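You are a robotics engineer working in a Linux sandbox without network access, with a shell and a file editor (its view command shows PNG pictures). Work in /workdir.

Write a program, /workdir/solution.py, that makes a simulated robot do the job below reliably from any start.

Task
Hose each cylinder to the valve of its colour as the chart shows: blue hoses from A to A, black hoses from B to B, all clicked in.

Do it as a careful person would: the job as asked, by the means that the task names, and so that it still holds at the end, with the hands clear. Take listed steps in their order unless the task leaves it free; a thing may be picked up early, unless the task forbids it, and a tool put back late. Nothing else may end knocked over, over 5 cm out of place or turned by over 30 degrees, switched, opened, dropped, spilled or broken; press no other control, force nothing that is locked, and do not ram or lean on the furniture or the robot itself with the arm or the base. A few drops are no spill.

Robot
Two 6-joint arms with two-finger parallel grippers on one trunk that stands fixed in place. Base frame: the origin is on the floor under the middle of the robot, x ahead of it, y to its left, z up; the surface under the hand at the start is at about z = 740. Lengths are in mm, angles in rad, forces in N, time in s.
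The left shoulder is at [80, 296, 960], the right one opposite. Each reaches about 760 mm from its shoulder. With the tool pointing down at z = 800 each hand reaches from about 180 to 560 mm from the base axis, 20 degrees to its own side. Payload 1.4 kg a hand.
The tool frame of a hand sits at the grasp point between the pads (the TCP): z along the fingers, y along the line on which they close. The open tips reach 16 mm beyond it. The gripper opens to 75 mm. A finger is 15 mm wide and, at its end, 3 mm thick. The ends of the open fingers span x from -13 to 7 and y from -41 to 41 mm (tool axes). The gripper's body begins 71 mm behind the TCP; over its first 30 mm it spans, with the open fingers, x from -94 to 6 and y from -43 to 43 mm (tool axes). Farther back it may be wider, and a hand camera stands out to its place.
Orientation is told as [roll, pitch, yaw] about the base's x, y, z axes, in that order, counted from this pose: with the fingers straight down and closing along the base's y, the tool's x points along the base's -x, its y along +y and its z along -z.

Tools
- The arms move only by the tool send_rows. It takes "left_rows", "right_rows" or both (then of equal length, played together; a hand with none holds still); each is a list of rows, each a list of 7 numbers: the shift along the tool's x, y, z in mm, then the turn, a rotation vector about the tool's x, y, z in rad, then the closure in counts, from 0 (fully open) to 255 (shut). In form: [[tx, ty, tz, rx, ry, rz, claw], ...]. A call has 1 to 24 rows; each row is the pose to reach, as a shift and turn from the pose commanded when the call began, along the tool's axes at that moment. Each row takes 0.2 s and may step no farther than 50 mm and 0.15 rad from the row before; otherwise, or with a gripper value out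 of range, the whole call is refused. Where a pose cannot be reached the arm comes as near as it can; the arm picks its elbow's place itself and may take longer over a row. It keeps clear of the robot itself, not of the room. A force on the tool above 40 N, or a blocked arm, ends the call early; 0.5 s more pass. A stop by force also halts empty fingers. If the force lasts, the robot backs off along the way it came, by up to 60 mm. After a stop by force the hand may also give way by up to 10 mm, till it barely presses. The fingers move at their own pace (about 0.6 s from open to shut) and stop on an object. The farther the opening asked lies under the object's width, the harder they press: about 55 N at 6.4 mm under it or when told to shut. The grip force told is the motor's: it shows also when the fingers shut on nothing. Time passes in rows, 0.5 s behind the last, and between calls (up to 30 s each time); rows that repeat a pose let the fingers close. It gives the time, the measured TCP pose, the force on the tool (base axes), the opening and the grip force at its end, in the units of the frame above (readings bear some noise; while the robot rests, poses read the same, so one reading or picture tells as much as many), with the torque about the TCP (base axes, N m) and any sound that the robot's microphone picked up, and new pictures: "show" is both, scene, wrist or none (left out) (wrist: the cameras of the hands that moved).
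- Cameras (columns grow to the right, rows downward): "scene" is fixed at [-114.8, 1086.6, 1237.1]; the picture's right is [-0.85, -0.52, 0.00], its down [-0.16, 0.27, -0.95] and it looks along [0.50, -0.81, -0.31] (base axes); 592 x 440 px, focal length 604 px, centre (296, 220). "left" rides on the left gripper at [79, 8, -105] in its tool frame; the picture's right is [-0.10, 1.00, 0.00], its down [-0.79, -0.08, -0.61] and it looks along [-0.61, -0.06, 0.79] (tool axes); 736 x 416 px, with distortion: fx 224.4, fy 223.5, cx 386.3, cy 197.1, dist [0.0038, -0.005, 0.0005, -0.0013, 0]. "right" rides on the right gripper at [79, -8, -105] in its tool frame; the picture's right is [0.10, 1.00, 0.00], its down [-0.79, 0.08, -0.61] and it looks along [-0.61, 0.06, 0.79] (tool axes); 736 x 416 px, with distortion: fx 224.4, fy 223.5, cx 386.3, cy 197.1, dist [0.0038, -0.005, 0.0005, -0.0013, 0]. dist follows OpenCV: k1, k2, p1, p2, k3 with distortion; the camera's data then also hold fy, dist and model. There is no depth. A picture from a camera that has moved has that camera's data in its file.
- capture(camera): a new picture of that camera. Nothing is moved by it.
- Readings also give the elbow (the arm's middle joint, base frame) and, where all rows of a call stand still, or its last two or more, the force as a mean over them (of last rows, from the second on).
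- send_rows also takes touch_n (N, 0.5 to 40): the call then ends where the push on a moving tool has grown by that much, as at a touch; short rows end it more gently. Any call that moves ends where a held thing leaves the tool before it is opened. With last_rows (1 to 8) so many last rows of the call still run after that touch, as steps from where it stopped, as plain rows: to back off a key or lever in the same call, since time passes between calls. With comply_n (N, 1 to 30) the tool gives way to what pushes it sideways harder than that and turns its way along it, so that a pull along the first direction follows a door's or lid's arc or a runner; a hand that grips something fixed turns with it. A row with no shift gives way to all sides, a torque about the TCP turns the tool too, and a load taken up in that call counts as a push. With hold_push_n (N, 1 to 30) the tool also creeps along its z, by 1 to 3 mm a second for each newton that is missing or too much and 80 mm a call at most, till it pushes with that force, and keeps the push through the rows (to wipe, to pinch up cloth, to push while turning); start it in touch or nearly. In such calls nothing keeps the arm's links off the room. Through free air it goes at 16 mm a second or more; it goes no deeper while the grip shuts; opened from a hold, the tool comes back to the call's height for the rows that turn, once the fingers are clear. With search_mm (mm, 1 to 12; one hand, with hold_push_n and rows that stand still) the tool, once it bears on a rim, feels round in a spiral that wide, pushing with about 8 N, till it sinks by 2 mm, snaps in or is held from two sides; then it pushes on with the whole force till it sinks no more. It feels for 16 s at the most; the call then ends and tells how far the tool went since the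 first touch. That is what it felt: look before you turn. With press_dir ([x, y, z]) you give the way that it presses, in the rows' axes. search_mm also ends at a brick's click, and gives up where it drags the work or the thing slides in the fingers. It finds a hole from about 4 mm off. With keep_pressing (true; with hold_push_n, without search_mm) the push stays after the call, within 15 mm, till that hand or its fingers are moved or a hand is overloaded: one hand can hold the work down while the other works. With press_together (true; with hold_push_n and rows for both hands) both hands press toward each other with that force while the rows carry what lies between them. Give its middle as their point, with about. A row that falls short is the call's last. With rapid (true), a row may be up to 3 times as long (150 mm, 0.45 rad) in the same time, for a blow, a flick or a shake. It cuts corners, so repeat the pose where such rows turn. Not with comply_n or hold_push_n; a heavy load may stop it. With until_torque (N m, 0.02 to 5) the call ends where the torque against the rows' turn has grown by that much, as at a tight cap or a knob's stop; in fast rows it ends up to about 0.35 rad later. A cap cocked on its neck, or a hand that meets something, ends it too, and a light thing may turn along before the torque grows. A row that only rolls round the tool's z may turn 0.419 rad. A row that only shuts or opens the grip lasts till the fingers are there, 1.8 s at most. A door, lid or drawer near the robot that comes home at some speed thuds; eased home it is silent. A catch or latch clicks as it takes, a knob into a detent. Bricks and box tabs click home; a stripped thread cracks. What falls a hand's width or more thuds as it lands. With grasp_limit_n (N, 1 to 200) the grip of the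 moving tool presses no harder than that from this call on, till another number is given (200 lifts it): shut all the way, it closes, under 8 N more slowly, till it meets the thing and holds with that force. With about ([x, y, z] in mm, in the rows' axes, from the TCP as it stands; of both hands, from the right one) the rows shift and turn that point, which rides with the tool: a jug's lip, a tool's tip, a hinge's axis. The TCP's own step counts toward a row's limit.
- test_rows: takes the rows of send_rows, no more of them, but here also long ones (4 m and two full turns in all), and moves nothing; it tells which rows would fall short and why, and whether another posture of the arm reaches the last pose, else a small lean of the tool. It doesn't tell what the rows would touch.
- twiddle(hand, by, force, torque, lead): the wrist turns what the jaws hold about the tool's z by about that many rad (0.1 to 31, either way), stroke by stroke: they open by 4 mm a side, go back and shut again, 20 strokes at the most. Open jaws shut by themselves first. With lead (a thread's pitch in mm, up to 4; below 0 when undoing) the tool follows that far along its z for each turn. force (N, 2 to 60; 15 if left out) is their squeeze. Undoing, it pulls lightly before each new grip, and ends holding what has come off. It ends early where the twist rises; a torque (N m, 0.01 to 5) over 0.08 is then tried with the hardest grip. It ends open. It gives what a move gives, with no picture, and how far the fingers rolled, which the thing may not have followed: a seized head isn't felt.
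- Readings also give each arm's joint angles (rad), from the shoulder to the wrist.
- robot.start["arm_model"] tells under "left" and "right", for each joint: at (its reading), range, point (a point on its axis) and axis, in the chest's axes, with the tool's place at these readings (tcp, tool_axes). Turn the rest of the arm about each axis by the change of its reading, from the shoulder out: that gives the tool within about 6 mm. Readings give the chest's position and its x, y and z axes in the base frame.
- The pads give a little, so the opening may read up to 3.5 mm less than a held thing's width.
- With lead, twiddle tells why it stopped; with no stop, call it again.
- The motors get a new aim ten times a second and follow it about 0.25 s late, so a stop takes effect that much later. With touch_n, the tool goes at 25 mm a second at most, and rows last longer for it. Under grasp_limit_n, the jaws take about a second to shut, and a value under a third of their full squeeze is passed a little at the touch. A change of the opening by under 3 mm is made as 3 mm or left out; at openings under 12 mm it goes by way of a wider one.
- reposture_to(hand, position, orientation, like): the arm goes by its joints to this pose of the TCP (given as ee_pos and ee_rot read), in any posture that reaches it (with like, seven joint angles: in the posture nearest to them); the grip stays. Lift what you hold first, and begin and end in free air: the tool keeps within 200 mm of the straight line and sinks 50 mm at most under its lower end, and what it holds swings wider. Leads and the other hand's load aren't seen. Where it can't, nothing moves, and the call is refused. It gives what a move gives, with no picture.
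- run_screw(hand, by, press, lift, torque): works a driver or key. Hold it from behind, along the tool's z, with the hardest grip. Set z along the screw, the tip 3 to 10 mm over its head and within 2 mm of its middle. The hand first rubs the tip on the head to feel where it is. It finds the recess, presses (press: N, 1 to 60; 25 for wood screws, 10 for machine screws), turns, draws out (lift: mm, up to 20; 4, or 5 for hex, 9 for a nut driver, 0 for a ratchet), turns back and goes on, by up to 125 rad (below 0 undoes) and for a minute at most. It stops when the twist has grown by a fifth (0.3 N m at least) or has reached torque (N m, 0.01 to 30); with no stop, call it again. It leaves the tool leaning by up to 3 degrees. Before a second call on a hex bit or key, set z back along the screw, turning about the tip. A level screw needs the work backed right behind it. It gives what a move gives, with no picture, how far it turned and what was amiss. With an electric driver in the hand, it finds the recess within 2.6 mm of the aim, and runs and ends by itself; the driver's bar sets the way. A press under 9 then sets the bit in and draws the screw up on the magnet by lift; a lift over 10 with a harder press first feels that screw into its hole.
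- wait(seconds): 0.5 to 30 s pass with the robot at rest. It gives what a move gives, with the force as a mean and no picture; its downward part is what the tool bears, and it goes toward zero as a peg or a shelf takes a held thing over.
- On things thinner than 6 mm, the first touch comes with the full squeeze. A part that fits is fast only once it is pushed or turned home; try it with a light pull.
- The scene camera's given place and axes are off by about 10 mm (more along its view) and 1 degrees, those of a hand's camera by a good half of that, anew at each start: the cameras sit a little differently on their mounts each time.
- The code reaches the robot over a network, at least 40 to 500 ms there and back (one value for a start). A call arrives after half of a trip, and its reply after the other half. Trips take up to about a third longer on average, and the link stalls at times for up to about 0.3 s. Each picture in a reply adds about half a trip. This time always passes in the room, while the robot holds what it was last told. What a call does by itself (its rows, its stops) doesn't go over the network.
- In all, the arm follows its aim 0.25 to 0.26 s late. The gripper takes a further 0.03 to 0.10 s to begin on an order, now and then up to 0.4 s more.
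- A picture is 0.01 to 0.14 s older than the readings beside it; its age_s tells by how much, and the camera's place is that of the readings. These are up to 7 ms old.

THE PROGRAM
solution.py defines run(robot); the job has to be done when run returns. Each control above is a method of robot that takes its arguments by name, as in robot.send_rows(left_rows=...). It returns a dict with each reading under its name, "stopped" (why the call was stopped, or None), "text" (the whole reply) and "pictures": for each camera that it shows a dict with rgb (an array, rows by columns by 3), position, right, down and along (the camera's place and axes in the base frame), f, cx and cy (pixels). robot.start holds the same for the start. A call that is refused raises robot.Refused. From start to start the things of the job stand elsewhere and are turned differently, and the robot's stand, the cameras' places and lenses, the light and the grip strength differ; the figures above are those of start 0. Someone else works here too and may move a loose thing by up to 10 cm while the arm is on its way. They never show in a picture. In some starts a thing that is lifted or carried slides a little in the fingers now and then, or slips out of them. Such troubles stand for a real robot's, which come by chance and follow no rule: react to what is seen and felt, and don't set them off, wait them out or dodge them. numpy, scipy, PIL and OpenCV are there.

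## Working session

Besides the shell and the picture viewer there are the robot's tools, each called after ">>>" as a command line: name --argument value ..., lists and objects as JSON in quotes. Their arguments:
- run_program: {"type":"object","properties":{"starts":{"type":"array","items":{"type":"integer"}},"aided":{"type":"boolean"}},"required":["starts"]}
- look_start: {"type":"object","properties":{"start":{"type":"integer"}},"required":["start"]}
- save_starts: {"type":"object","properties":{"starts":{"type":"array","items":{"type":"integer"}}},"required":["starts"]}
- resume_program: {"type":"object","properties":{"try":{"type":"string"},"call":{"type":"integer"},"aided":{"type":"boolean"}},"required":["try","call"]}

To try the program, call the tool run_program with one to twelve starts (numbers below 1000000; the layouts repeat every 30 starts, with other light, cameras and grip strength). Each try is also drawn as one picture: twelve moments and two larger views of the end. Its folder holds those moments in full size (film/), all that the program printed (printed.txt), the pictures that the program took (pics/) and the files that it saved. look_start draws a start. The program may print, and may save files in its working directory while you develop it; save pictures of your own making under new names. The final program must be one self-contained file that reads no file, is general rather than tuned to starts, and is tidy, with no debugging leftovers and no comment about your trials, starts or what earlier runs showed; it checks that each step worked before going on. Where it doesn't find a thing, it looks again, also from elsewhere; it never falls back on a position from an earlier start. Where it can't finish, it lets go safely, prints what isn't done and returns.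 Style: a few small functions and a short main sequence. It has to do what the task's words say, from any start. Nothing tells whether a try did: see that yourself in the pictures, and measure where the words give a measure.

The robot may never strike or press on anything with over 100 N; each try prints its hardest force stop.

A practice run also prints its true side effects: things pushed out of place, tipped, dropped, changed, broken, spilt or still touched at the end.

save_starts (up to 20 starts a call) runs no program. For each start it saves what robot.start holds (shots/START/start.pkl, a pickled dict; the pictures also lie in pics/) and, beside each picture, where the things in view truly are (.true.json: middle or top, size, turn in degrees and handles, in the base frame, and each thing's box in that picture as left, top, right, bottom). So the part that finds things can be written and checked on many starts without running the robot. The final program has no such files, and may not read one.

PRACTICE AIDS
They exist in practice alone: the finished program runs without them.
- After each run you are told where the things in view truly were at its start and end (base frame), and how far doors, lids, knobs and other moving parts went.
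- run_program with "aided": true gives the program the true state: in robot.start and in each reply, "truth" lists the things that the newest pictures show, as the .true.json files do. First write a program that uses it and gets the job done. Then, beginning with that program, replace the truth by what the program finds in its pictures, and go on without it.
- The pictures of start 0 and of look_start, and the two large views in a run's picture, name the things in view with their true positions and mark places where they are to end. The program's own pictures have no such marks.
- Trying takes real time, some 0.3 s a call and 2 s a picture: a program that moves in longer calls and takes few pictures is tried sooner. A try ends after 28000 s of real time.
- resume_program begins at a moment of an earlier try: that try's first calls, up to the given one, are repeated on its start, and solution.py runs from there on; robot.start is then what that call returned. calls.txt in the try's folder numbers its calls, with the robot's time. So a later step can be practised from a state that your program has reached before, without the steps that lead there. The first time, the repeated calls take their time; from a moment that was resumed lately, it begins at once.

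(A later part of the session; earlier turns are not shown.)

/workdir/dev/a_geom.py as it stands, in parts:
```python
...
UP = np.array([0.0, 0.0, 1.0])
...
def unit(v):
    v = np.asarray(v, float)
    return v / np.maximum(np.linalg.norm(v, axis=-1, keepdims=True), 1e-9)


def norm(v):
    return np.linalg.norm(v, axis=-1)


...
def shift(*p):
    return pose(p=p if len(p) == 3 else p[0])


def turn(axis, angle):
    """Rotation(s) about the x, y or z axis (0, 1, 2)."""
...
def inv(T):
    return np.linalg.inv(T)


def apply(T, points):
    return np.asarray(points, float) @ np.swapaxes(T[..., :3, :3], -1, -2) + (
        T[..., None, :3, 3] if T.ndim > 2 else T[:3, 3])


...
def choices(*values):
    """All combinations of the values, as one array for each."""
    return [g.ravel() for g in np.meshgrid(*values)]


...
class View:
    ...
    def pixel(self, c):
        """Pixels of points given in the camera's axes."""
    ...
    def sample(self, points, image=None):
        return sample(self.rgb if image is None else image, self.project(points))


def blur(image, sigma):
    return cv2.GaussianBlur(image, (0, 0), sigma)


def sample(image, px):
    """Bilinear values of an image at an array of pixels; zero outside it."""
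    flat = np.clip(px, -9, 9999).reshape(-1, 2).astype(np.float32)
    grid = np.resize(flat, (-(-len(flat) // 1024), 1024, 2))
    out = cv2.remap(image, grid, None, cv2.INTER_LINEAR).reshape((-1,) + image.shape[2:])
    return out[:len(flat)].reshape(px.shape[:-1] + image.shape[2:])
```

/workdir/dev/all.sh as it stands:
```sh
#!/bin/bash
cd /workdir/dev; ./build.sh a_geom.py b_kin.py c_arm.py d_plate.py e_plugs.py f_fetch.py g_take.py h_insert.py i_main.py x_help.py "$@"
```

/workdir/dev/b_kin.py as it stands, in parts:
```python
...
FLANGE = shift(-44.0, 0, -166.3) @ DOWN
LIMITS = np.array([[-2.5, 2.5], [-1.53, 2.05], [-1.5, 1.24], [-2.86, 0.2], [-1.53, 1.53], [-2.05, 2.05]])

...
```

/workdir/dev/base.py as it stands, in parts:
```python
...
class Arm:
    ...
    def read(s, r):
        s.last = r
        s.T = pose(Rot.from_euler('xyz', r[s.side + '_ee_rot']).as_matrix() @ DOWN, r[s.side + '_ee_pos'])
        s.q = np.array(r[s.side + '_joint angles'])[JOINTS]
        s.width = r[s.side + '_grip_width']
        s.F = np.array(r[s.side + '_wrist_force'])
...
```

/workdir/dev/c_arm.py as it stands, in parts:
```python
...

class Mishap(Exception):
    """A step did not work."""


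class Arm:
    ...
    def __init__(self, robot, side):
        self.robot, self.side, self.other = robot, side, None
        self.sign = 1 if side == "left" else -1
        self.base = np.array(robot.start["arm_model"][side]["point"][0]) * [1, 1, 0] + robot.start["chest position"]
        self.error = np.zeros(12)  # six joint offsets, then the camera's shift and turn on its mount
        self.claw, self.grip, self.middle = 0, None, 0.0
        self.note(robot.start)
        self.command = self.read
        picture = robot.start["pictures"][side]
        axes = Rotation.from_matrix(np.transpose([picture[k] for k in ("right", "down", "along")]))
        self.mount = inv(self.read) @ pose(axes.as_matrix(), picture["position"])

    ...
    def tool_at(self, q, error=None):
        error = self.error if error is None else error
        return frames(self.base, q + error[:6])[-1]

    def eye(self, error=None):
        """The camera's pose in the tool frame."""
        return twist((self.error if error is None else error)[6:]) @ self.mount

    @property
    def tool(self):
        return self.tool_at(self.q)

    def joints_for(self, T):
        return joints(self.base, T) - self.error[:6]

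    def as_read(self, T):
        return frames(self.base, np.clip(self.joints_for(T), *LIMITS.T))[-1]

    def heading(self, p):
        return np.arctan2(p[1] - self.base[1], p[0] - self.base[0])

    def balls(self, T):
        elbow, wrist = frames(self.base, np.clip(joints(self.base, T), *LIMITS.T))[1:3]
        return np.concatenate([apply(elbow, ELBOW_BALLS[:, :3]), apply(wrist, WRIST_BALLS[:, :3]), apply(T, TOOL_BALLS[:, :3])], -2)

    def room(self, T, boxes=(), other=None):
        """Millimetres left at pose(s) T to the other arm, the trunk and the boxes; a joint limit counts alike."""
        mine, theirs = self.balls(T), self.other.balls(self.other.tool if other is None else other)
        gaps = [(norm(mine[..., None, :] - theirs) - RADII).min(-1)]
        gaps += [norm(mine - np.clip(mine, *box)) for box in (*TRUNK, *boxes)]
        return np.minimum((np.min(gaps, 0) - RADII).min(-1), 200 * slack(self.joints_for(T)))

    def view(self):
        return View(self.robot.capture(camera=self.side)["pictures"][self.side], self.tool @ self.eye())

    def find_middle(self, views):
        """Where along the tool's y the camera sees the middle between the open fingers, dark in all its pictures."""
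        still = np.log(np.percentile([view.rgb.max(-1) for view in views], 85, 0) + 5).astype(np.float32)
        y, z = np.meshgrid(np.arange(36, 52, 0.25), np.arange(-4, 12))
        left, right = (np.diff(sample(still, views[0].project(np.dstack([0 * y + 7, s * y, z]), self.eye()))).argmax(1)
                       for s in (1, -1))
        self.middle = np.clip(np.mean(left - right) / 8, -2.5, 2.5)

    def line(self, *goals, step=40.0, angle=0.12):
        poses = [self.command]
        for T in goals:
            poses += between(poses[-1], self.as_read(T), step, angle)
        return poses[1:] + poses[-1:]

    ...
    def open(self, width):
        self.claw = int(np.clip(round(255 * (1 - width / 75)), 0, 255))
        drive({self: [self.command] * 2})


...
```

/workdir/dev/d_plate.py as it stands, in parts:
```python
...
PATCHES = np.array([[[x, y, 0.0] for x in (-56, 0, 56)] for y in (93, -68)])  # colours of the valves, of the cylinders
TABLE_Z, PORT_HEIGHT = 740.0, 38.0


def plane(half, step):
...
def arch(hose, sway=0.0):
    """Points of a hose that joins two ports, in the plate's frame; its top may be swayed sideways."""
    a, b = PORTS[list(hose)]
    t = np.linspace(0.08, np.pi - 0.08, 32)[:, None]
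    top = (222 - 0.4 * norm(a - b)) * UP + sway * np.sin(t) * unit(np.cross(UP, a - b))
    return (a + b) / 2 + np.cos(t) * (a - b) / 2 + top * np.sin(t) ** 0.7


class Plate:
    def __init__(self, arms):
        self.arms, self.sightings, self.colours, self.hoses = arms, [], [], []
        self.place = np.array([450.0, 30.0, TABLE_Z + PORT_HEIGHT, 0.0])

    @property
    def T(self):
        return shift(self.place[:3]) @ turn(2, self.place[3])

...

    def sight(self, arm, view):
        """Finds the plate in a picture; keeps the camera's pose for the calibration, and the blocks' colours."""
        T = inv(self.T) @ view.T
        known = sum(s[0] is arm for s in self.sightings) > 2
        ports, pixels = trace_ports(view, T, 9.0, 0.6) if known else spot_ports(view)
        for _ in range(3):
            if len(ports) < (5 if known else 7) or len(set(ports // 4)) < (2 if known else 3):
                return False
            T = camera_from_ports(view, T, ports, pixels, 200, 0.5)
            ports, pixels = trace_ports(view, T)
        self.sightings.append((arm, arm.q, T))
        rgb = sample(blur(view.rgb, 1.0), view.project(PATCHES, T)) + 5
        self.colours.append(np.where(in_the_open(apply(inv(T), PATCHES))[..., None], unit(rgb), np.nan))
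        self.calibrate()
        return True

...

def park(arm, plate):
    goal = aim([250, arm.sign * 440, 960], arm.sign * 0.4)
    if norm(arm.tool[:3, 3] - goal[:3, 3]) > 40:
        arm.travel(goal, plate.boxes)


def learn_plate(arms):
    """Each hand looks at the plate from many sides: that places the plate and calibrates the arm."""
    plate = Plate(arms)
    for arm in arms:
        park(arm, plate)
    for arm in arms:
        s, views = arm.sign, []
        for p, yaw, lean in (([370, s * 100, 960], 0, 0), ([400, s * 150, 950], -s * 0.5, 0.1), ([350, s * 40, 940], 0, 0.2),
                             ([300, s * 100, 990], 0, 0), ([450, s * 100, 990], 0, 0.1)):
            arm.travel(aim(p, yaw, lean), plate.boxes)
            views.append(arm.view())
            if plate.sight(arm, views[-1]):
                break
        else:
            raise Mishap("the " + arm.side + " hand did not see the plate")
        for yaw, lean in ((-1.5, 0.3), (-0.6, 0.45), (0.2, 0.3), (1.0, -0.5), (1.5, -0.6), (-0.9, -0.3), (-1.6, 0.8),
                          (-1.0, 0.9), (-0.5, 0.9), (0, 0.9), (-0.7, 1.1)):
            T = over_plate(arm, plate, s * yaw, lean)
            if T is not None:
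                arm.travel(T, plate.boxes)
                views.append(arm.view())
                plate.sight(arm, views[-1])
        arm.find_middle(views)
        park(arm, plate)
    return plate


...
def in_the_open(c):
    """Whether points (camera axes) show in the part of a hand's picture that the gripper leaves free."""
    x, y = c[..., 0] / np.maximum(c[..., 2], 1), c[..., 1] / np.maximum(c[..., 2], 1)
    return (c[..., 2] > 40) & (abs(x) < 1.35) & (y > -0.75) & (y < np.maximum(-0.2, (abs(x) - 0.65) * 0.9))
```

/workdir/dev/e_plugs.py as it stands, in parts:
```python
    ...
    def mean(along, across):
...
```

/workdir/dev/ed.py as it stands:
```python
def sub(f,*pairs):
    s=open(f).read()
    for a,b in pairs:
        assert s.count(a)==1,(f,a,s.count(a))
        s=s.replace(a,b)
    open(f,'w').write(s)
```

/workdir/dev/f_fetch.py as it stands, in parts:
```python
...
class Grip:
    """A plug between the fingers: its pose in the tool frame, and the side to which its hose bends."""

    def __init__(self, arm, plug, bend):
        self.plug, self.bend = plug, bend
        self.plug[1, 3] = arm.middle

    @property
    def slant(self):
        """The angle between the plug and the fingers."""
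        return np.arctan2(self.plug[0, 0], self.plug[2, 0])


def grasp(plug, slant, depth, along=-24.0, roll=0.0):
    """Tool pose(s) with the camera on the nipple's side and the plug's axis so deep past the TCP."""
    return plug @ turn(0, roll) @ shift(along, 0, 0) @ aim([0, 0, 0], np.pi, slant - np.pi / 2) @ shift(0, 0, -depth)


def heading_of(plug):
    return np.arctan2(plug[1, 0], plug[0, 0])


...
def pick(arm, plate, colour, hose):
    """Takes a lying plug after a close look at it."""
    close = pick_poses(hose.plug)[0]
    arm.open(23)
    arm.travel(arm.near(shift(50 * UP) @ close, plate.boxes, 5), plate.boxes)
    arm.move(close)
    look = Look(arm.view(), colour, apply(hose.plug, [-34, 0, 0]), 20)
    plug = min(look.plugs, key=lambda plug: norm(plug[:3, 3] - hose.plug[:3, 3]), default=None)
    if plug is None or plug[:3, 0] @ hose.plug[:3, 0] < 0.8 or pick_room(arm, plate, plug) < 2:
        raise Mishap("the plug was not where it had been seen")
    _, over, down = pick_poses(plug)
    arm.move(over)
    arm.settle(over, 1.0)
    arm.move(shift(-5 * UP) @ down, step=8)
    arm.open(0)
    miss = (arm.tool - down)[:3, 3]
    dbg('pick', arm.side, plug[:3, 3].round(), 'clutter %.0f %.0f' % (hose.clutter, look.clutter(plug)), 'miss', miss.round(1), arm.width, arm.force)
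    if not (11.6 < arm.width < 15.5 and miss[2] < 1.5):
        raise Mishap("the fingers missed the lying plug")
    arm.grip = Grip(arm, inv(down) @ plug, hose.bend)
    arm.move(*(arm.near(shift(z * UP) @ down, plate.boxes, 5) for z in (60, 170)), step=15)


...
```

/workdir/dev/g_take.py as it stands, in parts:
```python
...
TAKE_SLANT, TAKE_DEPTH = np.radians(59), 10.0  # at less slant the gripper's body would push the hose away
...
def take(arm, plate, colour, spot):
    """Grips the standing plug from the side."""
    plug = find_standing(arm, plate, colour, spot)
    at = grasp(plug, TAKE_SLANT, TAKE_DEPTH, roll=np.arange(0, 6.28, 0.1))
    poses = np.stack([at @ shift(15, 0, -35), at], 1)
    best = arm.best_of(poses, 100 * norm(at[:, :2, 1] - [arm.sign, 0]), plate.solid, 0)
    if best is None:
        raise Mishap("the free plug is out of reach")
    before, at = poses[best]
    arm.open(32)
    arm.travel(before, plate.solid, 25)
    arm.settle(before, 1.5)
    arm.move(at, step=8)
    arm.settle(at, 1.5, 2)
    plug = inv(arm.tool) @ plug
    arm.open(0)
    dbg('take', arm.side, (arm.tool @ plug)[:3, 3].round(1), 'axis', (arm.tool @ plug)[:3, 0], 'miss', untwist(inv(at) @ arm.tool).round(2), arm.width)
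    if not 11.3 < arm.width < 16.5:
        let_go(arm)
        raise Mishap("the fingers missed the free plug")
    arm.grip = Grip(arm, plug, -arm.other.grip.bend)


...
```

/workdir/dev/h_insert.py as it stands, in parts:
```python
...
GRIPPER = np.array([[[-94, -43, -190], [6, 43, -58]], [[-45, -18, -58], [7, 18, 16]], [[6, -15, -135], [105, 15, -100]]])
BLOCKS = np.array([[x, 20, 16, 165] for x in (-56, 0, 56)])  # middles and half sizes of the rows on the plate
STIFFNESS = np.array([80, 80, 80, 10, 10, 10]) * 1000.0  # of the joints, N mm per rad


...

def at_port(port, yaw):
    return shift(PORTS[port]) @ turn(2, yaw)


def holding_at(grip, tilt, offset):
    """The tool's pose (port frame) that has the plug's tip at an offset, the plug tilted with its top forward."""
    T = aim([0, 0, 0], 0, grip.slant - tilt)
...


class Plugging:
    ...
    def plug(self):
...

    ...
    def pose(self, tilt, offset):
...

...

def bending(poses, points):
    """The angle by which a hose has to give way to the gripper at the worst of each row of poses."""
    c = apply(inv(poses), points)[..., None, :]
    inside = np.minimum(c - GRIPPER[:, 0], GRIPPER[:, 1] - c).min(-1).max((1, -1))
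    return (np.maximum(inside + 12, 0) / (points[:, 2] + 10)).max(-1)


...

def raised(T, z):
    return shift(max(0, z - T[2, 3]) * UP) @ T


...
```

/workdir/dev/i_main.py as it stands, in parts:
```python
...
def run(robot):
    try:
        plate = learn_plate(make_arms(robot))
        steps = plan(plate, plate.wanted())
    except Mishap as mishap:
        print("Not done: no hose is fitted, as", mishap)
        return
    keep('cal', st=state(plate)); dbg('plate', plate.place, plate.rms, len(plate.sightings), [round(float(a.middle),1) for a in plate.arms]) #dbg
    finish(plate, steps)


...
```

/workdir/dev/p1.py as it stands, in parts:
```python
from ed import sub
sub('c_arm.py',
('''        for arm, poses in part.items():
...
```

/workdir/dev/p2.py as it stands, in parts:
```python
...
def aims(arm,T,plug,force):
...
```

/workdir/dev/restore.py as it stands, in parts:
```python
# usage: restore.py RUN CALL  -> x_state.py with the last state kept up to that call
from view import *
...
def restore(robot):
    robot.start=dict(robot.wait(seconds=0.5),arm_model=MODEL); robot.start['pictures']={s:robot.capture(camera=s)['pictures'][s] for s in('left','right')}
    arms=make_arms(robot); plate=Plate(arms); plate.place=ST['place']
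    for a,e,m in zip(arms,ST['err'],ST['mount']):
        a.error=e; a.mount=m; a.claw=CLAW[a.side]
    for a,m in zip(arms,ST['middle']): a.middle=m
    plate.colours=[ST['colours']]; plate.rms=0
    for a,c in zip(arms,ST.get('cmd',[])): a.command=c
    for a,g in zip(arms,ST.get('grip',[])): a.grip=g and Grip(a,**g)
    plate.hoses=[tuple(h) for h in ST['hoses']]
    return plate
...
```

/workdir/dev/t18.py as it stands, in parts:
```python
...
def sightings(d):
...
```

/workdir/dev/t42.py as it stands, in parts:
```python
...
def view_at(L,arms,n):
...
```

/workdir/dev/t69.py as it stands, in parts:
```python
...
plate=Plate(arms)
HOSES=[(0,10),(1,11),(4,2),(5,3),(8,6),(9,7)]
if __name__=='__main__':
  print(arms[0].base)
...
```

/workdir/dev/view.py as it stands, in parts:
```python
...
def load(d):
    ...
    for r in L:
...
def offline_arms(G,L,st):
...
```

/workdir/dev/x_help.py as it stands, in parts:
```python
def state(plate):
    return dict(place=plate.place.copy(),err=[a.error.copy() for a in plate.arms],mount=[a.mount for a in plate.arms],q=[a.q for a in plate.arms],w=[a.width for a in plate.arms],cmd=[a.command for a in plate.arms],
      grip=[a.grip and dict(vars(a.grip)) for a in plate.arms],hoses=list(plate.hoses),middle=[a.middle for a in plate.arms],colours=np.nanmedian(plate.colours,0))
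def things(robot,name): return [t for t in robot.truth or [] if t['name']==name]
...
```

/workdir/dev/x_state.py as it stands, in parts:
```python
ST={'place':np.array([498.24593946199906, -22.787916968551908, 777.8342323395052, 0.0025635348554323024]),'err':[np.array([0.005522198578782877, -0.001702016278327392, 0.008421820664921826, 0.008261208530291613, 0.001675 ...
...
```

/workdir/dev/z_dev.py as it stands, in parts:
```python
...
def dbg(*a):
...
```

```bash
cd /workdir/dev; for s in 71 74 92 68; do grep -h ' plan ' /workdir/runs/046_start$s/notes.txt | sed 's/, /,/g' | cut -c1-260; python3 ev.py 046 $s | tr -d '\n' | cut -c1-420; echo; done; grep -h ' plan ' /workdir/runs/043_start68/notes.txt | sed 's/, /,/g' | cut -c1-260; python3 ev.py 043 68 | tr -d '\n' | cut -c1-420
```

```text
[40 75s] plan (5,3) [[0,-90,36],[0,90,36]] (8,6) [[0,-90,36],[126,100,36]] (1,11) [[5,-70,36],[0,85,36]] (0,10) [[0,-90,36],[302,75,36]] (9,7) [[322,-55,36],[9,65,36]] (4,2) [[67,-110,36],[307,85,36]]
71 1549s    (5,3)@40 P T !take@78 T l+ r+ L* R* =OK    (8,6)@160 ok (1,11)@265 P T l+ r+ L. L* R* =OK    (0,10)@390 P T !take@429 T !take@451 D P !pick@492 P !pick@505 P T r-3 r+ l- l+ R.4 r+ R.4 !port@713 T r-2 r+ l+ R.4 r+ R.4 !port@855 T r-2 l+ R.4 r+ R.4 !port@1012 T r-4 !port@1119

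[41 72s] plan (5,3) [[0,-90,36],[0,90,36]] (8,6) [[0,-90,36],[130,100,36]] (1,11) [[5,-70,36],[0,90,36]] (0,10) [[0,-90,36],[306,80,36]] (9,7) [[324,-55,36],[10,65,36]] (4,2) [[68,-110,36],[292,85,36]]
74 1503s    (5,3)@41 P T l+ r+ L.4 l+ L.3 !slip@158 !stand@176 T !take@201 D3 P T l+ r+ L.4 l+ L.4 !port@399 T l+ r+ L* R.4 r+ R.4 r+ !STOP@513 =FAIL    (8,6)@517 P T r+ l+ R.4 r+ R* L* =OK    (1,11)@660 P T l- l+ r+ L. L* R* =OK    (0,10)@812 P T r+ l+ R* L* Hr w-50.0 Hr w50.0 Hr2 w-85.0 =OK    (9,7)@975 D2 P POP@1055 !STOP@1055 T !take@1077

[41 75s] plan (5,3) [[0,-90,36],[0,90,36]] (8,6) [[0,-90,36],[129,100,36]] (1,11) [[5,-70,36],[0,90,36]] (0,10) [[0,-90,36],[306,80,36]] (9,7) [[331,-55,36],[10,65,36]] (4,2) [[63,-110,36],[258,55,36]]
92 1502s    (5,3)@41 P T l+ r+ L.4 l+ L.4 !port@167 T l+ r+ L* R* =OK    (8,6)@236 ok (1,11)@346 P T l- r+ L.4 l+ L* R* =OK    (0,10)@482 P T r+ l+ R.4 r+ R.2 R* L* =OK    (9,7)@628 D P T l+ r+ L.4 l+ L.4 !port@779 T l+ r+ L.4 l+ L.4 !port@894 T l+ r+ L.4 l- l+ L.4 !port@1021 !stand@1034

[38 72s] plan (5,3) [[0,-90,36],[0,90,36]] (8,6) [[0,-90,36],[114,125,36]] (1,11) [[5,-70,36],[0,90,36]] (0,10) [[0,-90,36],[305,80,36]] (9,7) [[332,-55,36],[11,65,36]] (4,2) [[110,-95,36],[271,55,36]]
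68 1566s    (5,3)@38 ok (8,6)@127 P T r+ l- l+ R* L* =OK    (1,11)@250 P T l+ r+ !STOP@331 POP@332 l+ r-4 Hr2 w-50.0 Hr2 w50.0 Hr2 w-85.0 Hr2 w85.0 Hr2 !CAUGHT@473 l+ r-4 Hr2 w-50.0 Hr2 w50.0 Hr2 w-85.0 Hr2 w85.0 Hr2 !CAUGHT@637 l+ r-4 Hr2 w-50.0 Hr2 w50.0 Hr2 w-85.0 Hr2 w85.0 Hr2 !CAUGHT@807 l+ r-4 Hr2 w-50.0 Hr2 w50.0 Hr2 w-85.0 Hr2 w85.0 Hr2 !CAUGHT@997 l+ r-4 Hr2 w-50.0 Hr2 w50.0 Hr2 w-85.0 Hr2 w85.0 Hr2 !CAUGHT@

[38 72s] plan (5,3) [[0,-90,36],[0,90,36]] (8,6) [[0,-90,36],[118,125,36]] (1,11) [[5,-70,36],[0,90,36]] (0,10) [[0,-90,36],[306,80,36]] (9,7) [[330,-55,36],[10,65,36]] (4,2) [[112,-95,36],[275,55,36]]
68 476s    (5,3)@38 ok (8,6)@122 P T r+ l+ R* POP@197 L* =OK    (1,11)@203 ok
```

```bash
cd /workdir/dev; grep -n "solid\|\.boxes\[" *.py | grep -v '^t[0-9]\|^p[0-9]\|^e_\(pr\|res\)\|^old\|^h0' | cut -c1-170; ls e_*.py | tr '\n' ' '
```

```text
d_plate.py:102:    def solid(self):
d_plate.py:111:        return np.array([*self.solid, *([points.min(0) - 12, points.max(0) + 12] for points in arches)])
e23.py:8:        L.travel(shift(0,0,25)@T,plate.boxes[1:]); o=[]
e32.py:18:    L.travel(aim([330,60,1000],0,0.1),plate.solid); L.view()
f_fetch.py:94:    return arm.room(pick_poses(plug), plate.boxes[1:]).min(-1)
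g_take.py:61:    best = arm.best_of(poses, 100 * norm(at[:, :2, 1] - [arm.sign, 0]), plate.solid, 0)
g_take.py:66:    arm.travel(before, plate.solid, 25)
h_insert.py:162:    room = arm.room(plate.T @ poses, plate.solid[2:], other)
h_insert.py:197:        if arm.creep(arm.near(raised(low, plate.place[2] + 180), plate.solid)):
i_main.py:22:        arm.move(arm.near(raised(arm.tool, z), plate.solid, 0), step=25)
e_plugs.py e_probe.py e_res.py 
```

```bash
cd /workdir/dev; python3 - <<'E'
import pickle,numpy as np,collections
np.set_printoptions(precision=1,suppress=True,linewidth=200)
D=pickle.load(open('/workdir/v/seatfit.pkl','rb')); A=collections.defaultdict(list)
for s,r,w in D:
    i=s['side']=='right'
    if r[-1,6]>0.8: A[s['run'][4:],s['side'][0],round(float(s['over']['middle'][i]),1),round(float(s['over']['err'][i][7]),1)].append(r[-1,5])
for k,v in A.items(): print(*k,np.array(v[:9]))
E
```

```text
start102 r 1.5 1.9 [-0.2 -0.8  0.2 -0.8 -0.8]
start102 l 0.7 6.2 [0.8 0.8 1.  0.5 0.5 0.8 0.5 1.  1.2]
start105 l -0.7 0.7 [-0.2  0.2  0.5  0.2 -0.8 -0.2  0.2  0.   0. ]
start105 r 1.4 5.5 [-0.8  0.  -0.8 -0.2 -1.  -1.  -1.   0.8]
start109 l -0.4 4.9 [ 0.   0.5  0.   0.5 -0.2  0.5  0.5  0.   0.5]
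start109 r 1.4 -1.0 [-0.5  0.  -0.8  0.  -0.5 -0.5  0.  -0.5  0. ]
start113 l -1.2 -7.0 [0.2 0.2 0.  0.2 0.5]
start113 r 1.3 -3.8 [-0.8  0.  -0.5  0.2 -0.5]
start68 l -0.2 2.8 [0.2 0.8 0.2 0.5 0.2 0.8 0.8]
start68 r 0.1 5.5 [-0.2  0.  -0.2 -0.2 -0.2  0. ]
start71 l -1.0 -2.0 [0.  0.  0.  0.2]
start71 r 1.4 3.0 [-0.2 -0.2 -0.5 -0.5]
start74 l 2.2 -0.3 [3.2 3.  3.2 3. ]
start74 r 0.2 0.6 [-0.2 -0.5 -0.2 -0.2 -0.5]
start81 r 1.1 1.2 [-0.2 -1.  -0.8 -1.  -1.  -1. ]
start81 l 0.4 5.4 [ 0.2 -0.8  0.5 -0.5  0. ]
start92 l 0.0 -2.2 [1.2 0.2 0.  0.2 1.5 0.2 0.5 0.5 0.5]
start92 r 0.2 1.3 [-0.8 -0.8 -0.5 -1.2 -0.8 -0.8]
start95 l -0.2 2.3 [0.2 1.  1.2 1.2 1.5 0.5 0.8]
start95 r 1.2 3.1 [-0.2  1.2 -0.2 -0.2  0.5  0.2 -0.2]
start96 l -0.6 -7.0 [-0.5  0.2  0.5  0.5  0.   0.   0. ]
start96 r 1.7 1.4 [-0.8 -0.5  0.   0.   0.   0.   0.  -0.5 -0.2]
start99 l -0.4 -0.1 [ 1.8  0.5 -1.   0.  -0.8  0.5]
start99 r 1.1 1.5 [-0.5  0.  -0.8  0.  -1.   0.5]
```

```bash
cd /workdir/dev; python3 - <<'E'
from ed import sub
import re
s=open('c_arm.py').read()
a=s.index('    def find_middle'); b=s.index('    def line(')
s=s[:a]+s[b:]
s=s.replace("self.claw, self.grip, self.middle = 0, None, 0.0","self.claw, self.grip = 0, None")
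a=s.index('TRUNK = '); b=s.index('class Mishap')
s=s[:a]+'''

class Box:
    """An obstacle between two corners, which are given in the frame T."""

    def __init__(self, low, high, T=np.eye(4)):
        self.low, self.high, self.into = low, high, inv(T)

    def gap(self, points):
        c = apply(self.into, points)
        return norm(c - np.clip(c, self.low, self.high))


TRUNK = [Box([-500, -500, 700], [155, 500, 910]), Box([20, 250, 900], [125, 345, 1010]), Box([20, -345, 900], [125, -250, 1010])]


'''+s[b:]
s=s.replace("gaps += [norm(mine - np.clip(mine, *box)) for box in (*TRUNK, *boxes)]","gaps += [box.gap(mine) for box in (*TRUNK, *boxes)]")
s=s.replace('''    def heading(self, p):''','''    def aims(self, T, tip, force):
        """What the soft joints have to be told so that they hold pose(s) T while the tip exerts a force."""
        q = self.joints_for(T)
        work = (self.tool_at(q[..., None, :] + 1e-4 * np.eye(7, 6)) @ tip)[..., :3, 3] @ force
        return q + (work[..., :6] - work[..., 6:]) / 1e-4 / STIFFNESS

    def heading(self, p):''')
open('c_arm.py','w').write(s)
sub('b_kin.py',("LIMITS = ","STIFFNESS = np.array([80, 80, 80, 10, 10, 10]) * 1000.0  # of the joints, N mm per rad\nLIMITS = "))
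s=open('d_plate.py').read()
a=s.index('    @property\n    def solid'); b=s.index('    def sight(')
s=s[:a]+'''    @property
    def solid(self):
        """Boxes round the table, the blocks on the plate and the chart behind it."""
        return [Box([-230, -900, -99], [900, 900, -PORT_HEIGHT], self.T), Box([-76, -150, -40], [76, 185, 0], self.T),
                Box([-8, -CHART_HALF - 12, 0], [200, CHART_HALF + 12, 330], self.T @ self.chart)]

    @property
    def boxes(self):
        """The same, and boxes round the hoses that are plugged in."""
        return self.solid + [Box(arch(hose).min(0) - 12, arch(hose).max(0) + [12, 12, 0], self.T) for hose in self.hoses]

    def find_chart(self, views):
        """Places the chart where its foot and its sides stand out bright."""
        x, y, yaw = choices(np.arange(150, 261, 6), np.arange(-160, 161, 10), np.arange(-3, 4) * 0.05)
        charts = shift(np.c_[x, y, 0 * x - PORT_HEIGHT]) @ turn(2, yaw) @ turn(1, CHART_LEAN)
        rims = [[[0, y, inward] for y in range(-190, 191, 38)] + [[0, s * (CHART_HALF - inward), z] for s in (-1, 1) for z in range(15, 160, 36)]
                for inward in (7, -7)]
        contrast = -x / 50
        for view in views:
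            c = np.array([apply(inv(view.T) @ self.T @ charts, rim) for rim in rims])
            inner, outer = sample(np.log(blur(view.rgb[..., 0], 2) + 10), view.pixel(c))
            contrast += (np.clip(inner - outer, -0.5, 0.8) * in_the_open(c).all(0)).sum(-1)
        self.chart = charts[contrast.argmax()]
        dbg('chart', self.chart[:3, 3], np.degrees(yaw[contrast.argmax()]), contrast.max())

'''+s[b:]
s=s.replace("TABLE_Z, PORT_HEIGHT = 740.0, 38.0\n","TABLE_Z, PORT_HEIGHT = 740.0, 38.0\nCHART_HALF, CHART_LEAN = 212.0, np.radians(27)\n")
s=s.replace("""        self.place = np.array([450.0, 30.0, TABLE_Z + PORT_HEIGHT, 0.0])
""","""        self.place = np.array([450.0, 30.0, TABLE_Z + PORT_HEIGHT, 0.0])
        self.chart = shift(160, 0, -PORT_HEIGHT) @ turn(1, CHART_LEAN)
""")
s=s.replace("""    plate = Plate(arms)
    for arm in arms:
        park(arm, plate)
    for arm in arms:
        s, views = arm.sign, []
""","""    plate, views = Plate(arms), []
    for arm in arms:
        park(arm, plate)
    for arm in arms:
        s = arm.sign
""").replace("""        arm.find_middle(views)
        park(arm, plate)
""","""        park(arm, plate)
    plate.find_chart(views)
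""")
open('d_plate.py','w').write(s)
E
grep -n "def sight" -A16 d_plate.py; grep -n "def learn_plate" -A32 d_plate.py
```

```text
128:    def sight(self, arm, view):
129-        """Finds the plate in a picture; keeps the camera's pose for the calibration, and the blocks' colours."""
130-        T = inv(self.T) @ view.T
131-        known = sum(s[0] is arm for s in self.sightings) > 2
132-        ports, pixels = trace_ports(view, T, 9.0, 0.6) if known else spot_ports(view)
133-        for _ in range(3):
134-            if len(ports) < (5 if known else 7) or len(set(ports // 4)) < (2 if known else 3):
135-                return False
136-            T = camera_from_ports(view, T, ports, pixels, 200, 0.5)
137-            ports, pixels = trace_ports(view, T)
138-        self.sightings.append((arm, arm.q, T))
139-        rgb = sample(blur(view.rgb, 1.0), view.project(PATCHES, T)) + 5
140-        self.colours.append(np.where(in_the_open(apply(inv(T), PATCHES))[..., None], unit(rgb), np.nan))
141-        self.calibrate()
142-        return True
143-
144-    def wanted(self):
178:def learn_plate(arms):
179-    """Each hand looks at the plate from many sides: that places the plate and calibrates the arm."""
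180-    plate, views = Plate(arms), []
181-    for arm in arms:
182-        park(arm, plate)
183-    for arm in arms:
184-        s = arm.sign
185-        for p, yaw, lean in (([370, s * 100, 960], 0, 0), ([400, s * 150, 950], -s * 0.5, 0.1), ([350, s * 40, 940], 0, 0.2),
186-                             ([300, s * 100, 990], 0, 0), ([450, s * 100, 990], 0, 0.1)):
187-            arm.travel(aim(p, yaw, lean), plate.boxes)
188-            views.append(arm.view())
189-            if plate.sight(arm, views[-1]):
190-                break
191-        else:
192-            raise Mishap("the " + arm.side + " hand did not see the plate")
193-        for yaw, lean in ((-1.5, 0.3), (-0.6, 0.45), (0.2, 0.3), (1.0, -0.5), (1.5, -0.6), (-0.9, -0.3), (-1.6, 0.8),
194-                          (-1.0, 0.9), (-0.5, 0.9), (0, 0.9), (-0.7, 1.1)):
195-            T = over_plate(arm, plate, s * yaw, lean)
196-            if T is not None:
197-                arm.travel(T, plate.boxes)
198-                views.append(arm.view())
199-                plate.sight(arm, views[-1])
200-        park(arm, plate)
201-    plate.find_chart(views)
202-    return plate
203-
204-
205-def over_plate(arm, plate, yaw, lean):
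206-    """A reachable pose of this yaw and lean whose camera has the ports in the open part of its picture."""
207-    spots = np.stack(np.meshgrid(np.arange(-220, 80, 20), np.arange(-260, 261, 20), [100, 130, 160, 200]), -1)
208-    T = aim(apply(plate.T, spots.reshape(-1, 3)), yaw, lean)
209-    eye = inv(plate.T) @ T @ arm.eye()
210-    c = apply(inv(eye), PORTS)
```

```bash
cd /workdir/dev; python3 - <<'E'
from ed import sub
sub('d_plate.py',
("self.sightings.append((arm, arm.q, T))","self.sightings.append((arm, arm.q, T, view))"),
("def find_chart(self, views):","def find_chart(self):"),
("""        for view in views:
            c = np.array([apply(inv(view.T) @ self.T @ charts, rim) for rim in rims])""","""        for _, _, T, view in self.sightings:
            c = np.array([apply(inv(T) @ charts, rim) for rim in rims])"""),
("plate, views = Plate(arms), []","plate = Plate(arms)"),
("""            views.append(arm.view())
            if plate.sight(arm, views[-1]):""","""            if plate.sight(arm, arm.view()):"""),
("""                views.append(arm.view())
                plate.sight(arm, views[-1])""","""                plate.sight(arm, arm.view())"""),
("plate.find_chart(views)","plate.find_chart()"))
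sub('x_help.py',("middle=[a.middle for a in plate.arms]","chart=plate.chart"))
sub('i_main.py',(", [round(float(a.middle),1) for a in plate.arms])",")"))
sub('restore.py',("    for a,m in zip(arms,ST['middle']): a.middle=m\n","    plate.chart=ST.get('chart',plate.chart)\n"),
 ("a.grip=g and Grip(a,**g)","a.grip=g and Grip(g['plug'],g['bend'])"))
sub('x_help.py',("a.grip and dict(vars(a.grip))","a.grip and dict(plug=a.grip.plug.copy(),bend=a.grip.bend)"))
sub('f_fetch.py',('''    def __init__(self, arm, plug, bend):
        self.plug, self.bend = plug, bend
        self.plug[1, 3] = arm.middle
''','''    def __init__(self, plug, bend):
        plug[1, 3] = 0
        self.plug, self.first, self.bend, self.fits = plug, plug, bend, 0
'''),
('''        return np.arctan2(self.plug[0, 0], self.plug[2, 0])
''','''        return np.arctan2(self.plug[0, 0], self.plug[2, 0])

    def check(self, arm, view):
        """Corrects the plug's place by its outline, unless a hose hides it."""
        side = unit(np.cross(self.first[:3, 0], (self.first - arm.eye())[:3, 3]))
        fits = outline_fits(view, arm.tool @ self.first, arm.tool[:3, :3] @ side, arm.width)
        self.fits = self.fits + fits if fits.max() < 0.33 else 0.6 * self.fits + 4 * fits
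        along, across = np.array(np.unravel_index(self.fits.argmax(), fits.shape)) / 4 - [10, 4]
        self.plug = shift(across * side) @ self.first @ shift(along, 0, 0)
        self.quality=fits.max(),along,across #dbg
'''),
("Grip(arm, inv(down) @ plug, hose.bend)","Grip(inv(down) @ plug, hose.bend)"))
sub('g_take.py',("Grip(arm, plug, -arm.other.grip.bend)","Grip(plug, -arm.other.grip.bend)"))
s=open('e_plugs.py').read()
s+='''

def outline_fits(view, plug, side, width):
    """How well the edges of a held plug fit the picture, for quarter millimetres up to 10 mm along it and 4 mm across."""
    u, v = np.mgrid[-50:11.1:0.25, -12:12.1:0.25]
    strip = np.log(blur(view.sample(plug[:3, 3] + u[..., None] * plug[:3, 0] + v[..., None] * side), 1.0) + 25)
    u, v, fits = u[40:-40, 16:-16], abs(v[40:-40, 16:-16]), 0
    rim, ridge = (7.5, 4) if width > 12.6 else (6.75, 0)  # held by two corners, or by two flats
    crosswise = [(-1.25, -1.25, 0, 1.5), (-9.5, -9.5, 3, 7), (-30.5, -30.5, 0, 5), (-38, -38, 3, 5.5)]
    lengthwise = [(-8.5, -2, 2.25, 2.25), (-16, -10, rim, rim), (-13, -10, ridge, ridge), (-29, -22, ridge, ridge), (-37, -31, 5.5, 5.5)]
    for axis, lines in enumerate((crosswise, lengthwise)):
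        edges = np.tanh(norm(np.gradient(strip, axis=axis)) / 0.1)
        template = np.float32(sum((a <= u) & (u <= b) & (c <= v) & (v <= d) for a, b, c, d in lines))
        fits += cv2.matchTemplate(edges - blur(edges, 6), template / template.sum(), cv2.TM_CCORR)
    return fits
'''
open('e_plugs.py','w').write(s)
E
cat > t75.py <<'E'
# chart finder offline
from t42 import *
import time
for d in sys.argv[1:]:
    L=pickle.load(open(f'/workdir/runs/{d}/log.pkl','rb')); c=[r for r in L if r.get('tag')=='cal'][0]
    L=[r for r in L if r['n']<=c['n']]
    for r in L:
        for p in r.get('pictures',{}).values(): p['rgb']=cv2.imdecode(p['rgb'],1)
    st=c['st']; arms=offline_arms(G,L,st); plate=Plate(arms); plate.place=st['place']
    for r in L:
        if r.get('pictures') and r['n']>0:
            a,v=view_at(L,arms,r['n']); plate.sightings.append((a,a.q,inv(plate.T)@v.T,v))
    t=time.time(); print(int(d.split('start')[1])%30,end=' '); plate.find_chart()
print(time.time()-t)
E
python3 t75.py $(cd ../runs; ls -d 049_*)
```

```text
12 chart [ 192. -110.  -38.] 2.8647889756541165 73.09335193395614
15 chart [204. -40. -38.] 5.729577951308233 105.88867561340332
19 chart [222.  80. -38.] -5.729577951308233 103.45549601078034
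23 chart [222. 110. -38.] 0.0 93.71717446804047
8 chart [ 204. -110.  -38.] 5.729577951308233 87.12146763324738
11 chart [228.   0. -38.] 2.8647889756541165 81.67541963100433
14 chart [ 210. -100.  -38.] 2.8647889756541165 93.56612973213196
21 chart [162. -10. -38.] 0.0 96.18974543571471
2 chart [174.   0. -38.] 0.0 91.52698852539062
5 chart [168.  30. -38.] 0.0 92.32403279781342
6 chart [204.  50. -38.] -5.729577951308233 95.12486778020859
9 chart [222. -70. -38.] 2.8647889756541165 94.72848957538605
0.3293938636779785
```

```bash
cd /workdir/dev; python3 - <<'E'
from ed import sub
sub('f_fetch.py',('''        self.fits = self.fits + fits if fits.max() < 0.33 else 0.6 * self.fits + 4 * fits
        along, across = np.array(np.unravel_index(self.fits.argmax(), fits.shape)) / 4 - [10, 4]
        self.plug = shift(across * side) @ self.first @ shift(along, 0, 0)
        self.quality=fits.max(),along,across #dbg
''','''        if fits.max() > 0.31:
            self.fits = self.fits / 2 + fits
            along, across = np.array(np.unravel_index(self.fits.argmax(), fits.shape)) / 4 - [10, 4]
            self.plug = shift(across * side) @ self.first @ shift(along, 0, 0)
        self.quality='q%.2f%s'%(fits.max(),(inv(self.first)@self.plug)[:2,3].round(1)) #dbg
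'''))
s=open('h_insert.py').read()
a=s.index('STIFFNESS = '); b=s.index('def at_port')
s=s[:a]+'''# Where a plug may come down, counted from its port, so that the hand then pushes fitted hoses aside rather than down.
DESCENTS = np.array([[0, 0, 0], [-45, 0, 0], [-30, 30, 0], [-30, -30, 0], [0, 32, 0], [0, -32, 0]])


'''+s[b:]
a=s.index('def bending('); b=s.index('def raised(')
s=s[:a]+'''def bending(poses, points, sinking):
    """How sharply a hose has to give way to the gripper in each row of poses, whichever way it does so best."""
    c = apply(inv(poses), points)[..., None, :]
    low, high = c - GRIPPER[:, 0] + 4, GRIPPER[:, 1] + 4 - c
    hit = row, step, point, _ = np.nonzero((np.minimum(low, high) > 0).all(-1))
    T, harms = poses[row, step], np.zeros((5, len(poses)))
    ahead = unit(T[:, :3, 2] * [1, 1, 0])
    trapped = sinking & (((points[point] - T[:, :3, 3]) * ahead).sum(-1) < 10)
    for harm, angle in zip(harms, np.radians([-90, -45, 0, 45, 90])):
        way = np.einsum("ni,nij->nj", apply(turn(2, angle), ahead), T[:, :3, :3])
        escape = (np.where(way > 0, high[hit], low[hit]) / (abs(way) + 1e-6)).min(-1)
        ease = np.where(trapped, 1 + np.cos(angle), 1 - np.cos(angle) / 2)
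        np.maximum.at(harm, row, escape * ease * (100 / points[point, 2]) ** 1.5)
    return harms.min(0)


def stances(arm, plate, port, other_port, hoses):
    """Yaws, leans and descents for a hand at a port, and what speaks against each: alone, and with each hose in place."""
    swerve, lean, k = choices(np.radians(np.arange(-40, 111, 5)), np.radians([38, 42]), range(len(DESCENTS)))
    yaw, tilt, descent = arm.sign * (swerve - np.pi / 2), TAKE_SLANT - lean, DESCENTS[k]
    grip = Grip(inv(grasp(np.eye(4), TAKE_SLANT, TAKE_DEPTH)), 0)
    ways = [holding_at(grip, 0 * tilt, [0, 0, -10]), holding_at(grip, tilt, [12, 0, 0])]
    ways += [holding_at(grip, tilt * (170 - z) / 156, descent + z * UP) for z in range(14, 171, 26)]
    poses = at_port(port, yaw)[:, None] @ np.stack(ways, 1)
    other = plate.T @ at_port(other_port, arm.sign * np.pi / 2) @ ways[1][0]
    room = arm.room(plate.T @ poses, plate.solid[2:], other)
    pushing = arm.room(arm.tool_at(arm.aims(plate.T @ poses[:, 0], grip.plug, -25 * UP)), (), other)
    camera = apply(poses[:, 0], [[90, 0, -116]])
    over_block = (abs(camera[..., :2] - BLOCKS[:, :2]) < BLOCKS[:, 2:] + 16).all(-1).any(-1)
    tight = np.maximum([20 - room[:, :3].min(1), 1 - room.min(1) / 5, 4 * (5 - pushing)], 0)
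    alone = 3000 * over_block + 2 * (tight ** 2).sum(0) + 60 * swerve ** 2 + 1500 * (tilt.max() - tilt) + norm(descent)
    return np.c_[yaw, lean, descent], alone, {
        hose: bending(poses[:, :2], arch(hose), False) ** 2
        + np.mean([bending(poses[:, 2:], arch(hose, sway), True) ** 2 for sway in (-35, 0, 35)], 0) for hose in hoses}


def plan(plate, hoses):
    """Orders the hoses, each with a stance for both hands, so that the hands keep clear of those plugged before."""
    ends = {port: stances(arm, plate, port, other, hoses) for hose in hoses for arm, port, other in zip(plate.arms, hose, hose[::-1])}

    def best(port, before):
        stance, alone, with_hose = ends[port]
        cost = alone + sum(with_hose[hose] for hose in before)
        return cost.min(), *stance[cost.argmin()]

    def steps(order):
        return np.array([[best(port, order[:k]) for port in hose] for k, hose in enumerate(order)])
    order = min(permutations(hoses), key=lambda order: (steps(order)[..., 0] ** 2).sum())
    dbg('plan', *['%d,%d '%h+'/'.join('%d@%d%s%s'%(c,round(np.degrees(y)),'*'*int(t>0.7),'[%d,%d]'%(u,v) if u or v else '') for c,y,t,u,v,_ in x)+' |' for h,x in zip(order,steps(order))])
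    return list(zip(order, steps(order)[..., 1:]))


'''+s[b:]
open('h_insert.py','w').write(s)
E
cat > p3.py <<'E'
from t69 import *
import time
PL=[(499,-19,222,-70,3),(460,17,204,50,-6),(488,76,168,30,0),(398,-19,174,0,0),(512,103,162,-10,0),(395,-21,210,-100,3),(387,-13,228,0,3),(391,69,204,-110,6),(485,-73,222,110,0),(489,130,192,-110,3),(430,120,165,-100,0),(430,-70,165,0,-5)]
def put(p):
    plate.place=np.array([*p[:2],778,0.]); plate.chart=shift(p[2],p[3],-38)@turn(2,np.radians(p[4]))@turn(1,CHART_LEAN)
if __name__=='__main__':
  for p in PL:
    put(p); print(p[:3],end=' '); t=time.time(); plan(plate,HOSES)
  print(time.time()-t); put(PL[1])
  U=[(9,7),(8,6),(5,3),(0,10),(1,11),(4,2)]
  for port,yaw,before in((6,65,U[:1]),(5,-100,U[:2]),(5,-90,U[:2]),(10,80,U[:3]),(1,-40,U[:4]),(1,-60,U[:4]),(1,-5,U[:4]),(4,-55,U[:5]),(2,55,U[:5]),(9,-70,U[1:5]),(5,-90,[U[i] for i in(0,1,3,4)])):
            h=[h for h in U if port in h][0]; k=h.index(port); s,a,w=stances(arms[k],plate,port,h[1-k],U); i=np.argmin(abs(s-[np.radians(yaw),0.66,0,0,0]).sum(1)); print('   old',port,yaw,[int(w[h][i]) for h in before],end=';')
E
python3 p3.py
```

```text
(499, -19, 222) plan 9,7 0@-90/0@90 | 8,6 11@-65/294@55[-30,30] | 5,3 112@-80[-30,-30]/0@90 | 0,10 0@-90/305@80[0,-32] | 1,11 223@-35[-30,-30]/1@80 | 4,2 86@-55[-30,30]/318@35[-30,30] |
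(460, 17, 204) plan 9,7 0@-90/0@90 | 8,6 11@-65/294@55[-30,30] | 5,3 112@-80[-30,-30]/0@90 | 4,2 42@-55/294@55[-30,30] | 0,10 23@-90/305@80[0,-32] | 1,11 382@-50[-30,-30]/1@80 |
(488, 76, 168) plan 9,7 0@-90/0@90 | 8,6 11@-65/294@55[-30,30] | 5,3 112@-80[-30,-30]/0@90 | 0,10 0@-90/411@80*[-30,-30] | 1,11 234@-40[-30,-30]/1@80 | 4,2 86@-55[-30,30]/318@35[-30,30] |
(398, -19, 174) plan 9,7 0@-90/0@90 | 8,6 11@-65/294@55[-30,30] | 5,3 112@-80[-30,-30]/0@90 | 4,2 42@-55/1019@70[0,32] | 0,10 23@-90/305@80[0,-32] | 1,11 1037@-70[-30,-30]/1@80 |
(512, 103, 162) plan 0,10 0@-90/194@20* | 9,7 43@-65[0,32]/0@90 | 8,6 11@-65/309@55[-30,30] | 5,3 632@-85*[-45,0]/0@90 | 1,11 223@-35[-30,-30]/1@80 | 4,2 86@-55[-30,30]/318@35[-30,30] |
(395, -21, 210) plan 9,7 0@-90/0@90 | 8,6 11@-65/294@55[-30,30] | 5,3 112@-80[-30,-30]/0@90 | 4,2 42@-55/1019@70[0,32] | 0,10 23@-90/305@80[0,-32] | 1,11 1037@-70[-30,-30]/1@80 |
(387, -13, 228) plan 4,2 0@-90/0@90 | 5,3 827@-115[0,32]/0@90 | 8,6 0@-90/305@80[0,-32] | 1,11 112@-80[-30,-30]/0@90 | 0,10 43@-115[0,-32]/542@115 | 9,7 1162@-110[0,32]/23@75 |
(391, 69, 204) plan 9,7 0@-90/0@90 | 8,6 11@-65/294@55[-30,30] | 5,3 112@-80[-30,-30]/0@90 | 4,2 42@-55/1019@70[0,32] | 1,11 112@-80[-30,-30]/1@80 | 0,10 47@-65/1001@115*[-45,0] |
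(485, -73, 222) plan 9,7 0@-90/0@90 | 8,6 11@-65/294@55[-30,30] | 5,3 112@-80[-30,-30]/0@90 | 4,2 42@-55/294@55[-30,30] | 0,10 23@-90/305@80[0,-32] | 1,11 280@-35[-30,-30]/1@80 |
(489, 130, 192) plan 0,10 0@-85/194@20* | 9,7 43@-65[0,32]/0@90 | 8,6 11@-65/309@55[-30,30] | 1,11 234@-40[-30,-30]/1@80 | 5,3 632@-85*[-45,0]/0@90 | 4,2 86@-55[-30,30]/318@35[-30,30] |
(430, 120, 165) plan 9,7 0@-90/0@90 | 8,6 11@-65/294@55[-30,30] | 5,3 112@-80[-30,-30]/0@90 | 4,2 42@-55/294@55[-30,30] | 0,10 28@-85/305@80[0,-32] | 1,11 577@-60*[-30,-30]/1@80 |
(430, -70, 165) plan 9,7 0@-90/0@90 | 8,6 11@-65/294@55[-30,30] | 5,3 112@-80[-30,-30]/0@90 | 4,2 42@-55/295@60[-30,30] | 0,10 23@-90/305@80[0,-32] | 1,11 577@-60*[-30,-30]/1@80 |
5.308379650115967
   old 6 65 [676];   old 5 -100 [0, 375];   old 5 -90 [8, 483];   old 10 80 [679, 98, 0];   old 1 -40 [0, 0, 6, 529];   old 1 -60 [0, 0, 5, 1200];   old 1 -5 [0, 0, 193, 672];   old 4 -55 [0, 20, 0, 174, 0];   old 2 55 [5, 0, 719, 0, 502];   old 9 -70 [2993, 0, 106, 0];   old 5 -90 [8, 483, 1906, 17];
```

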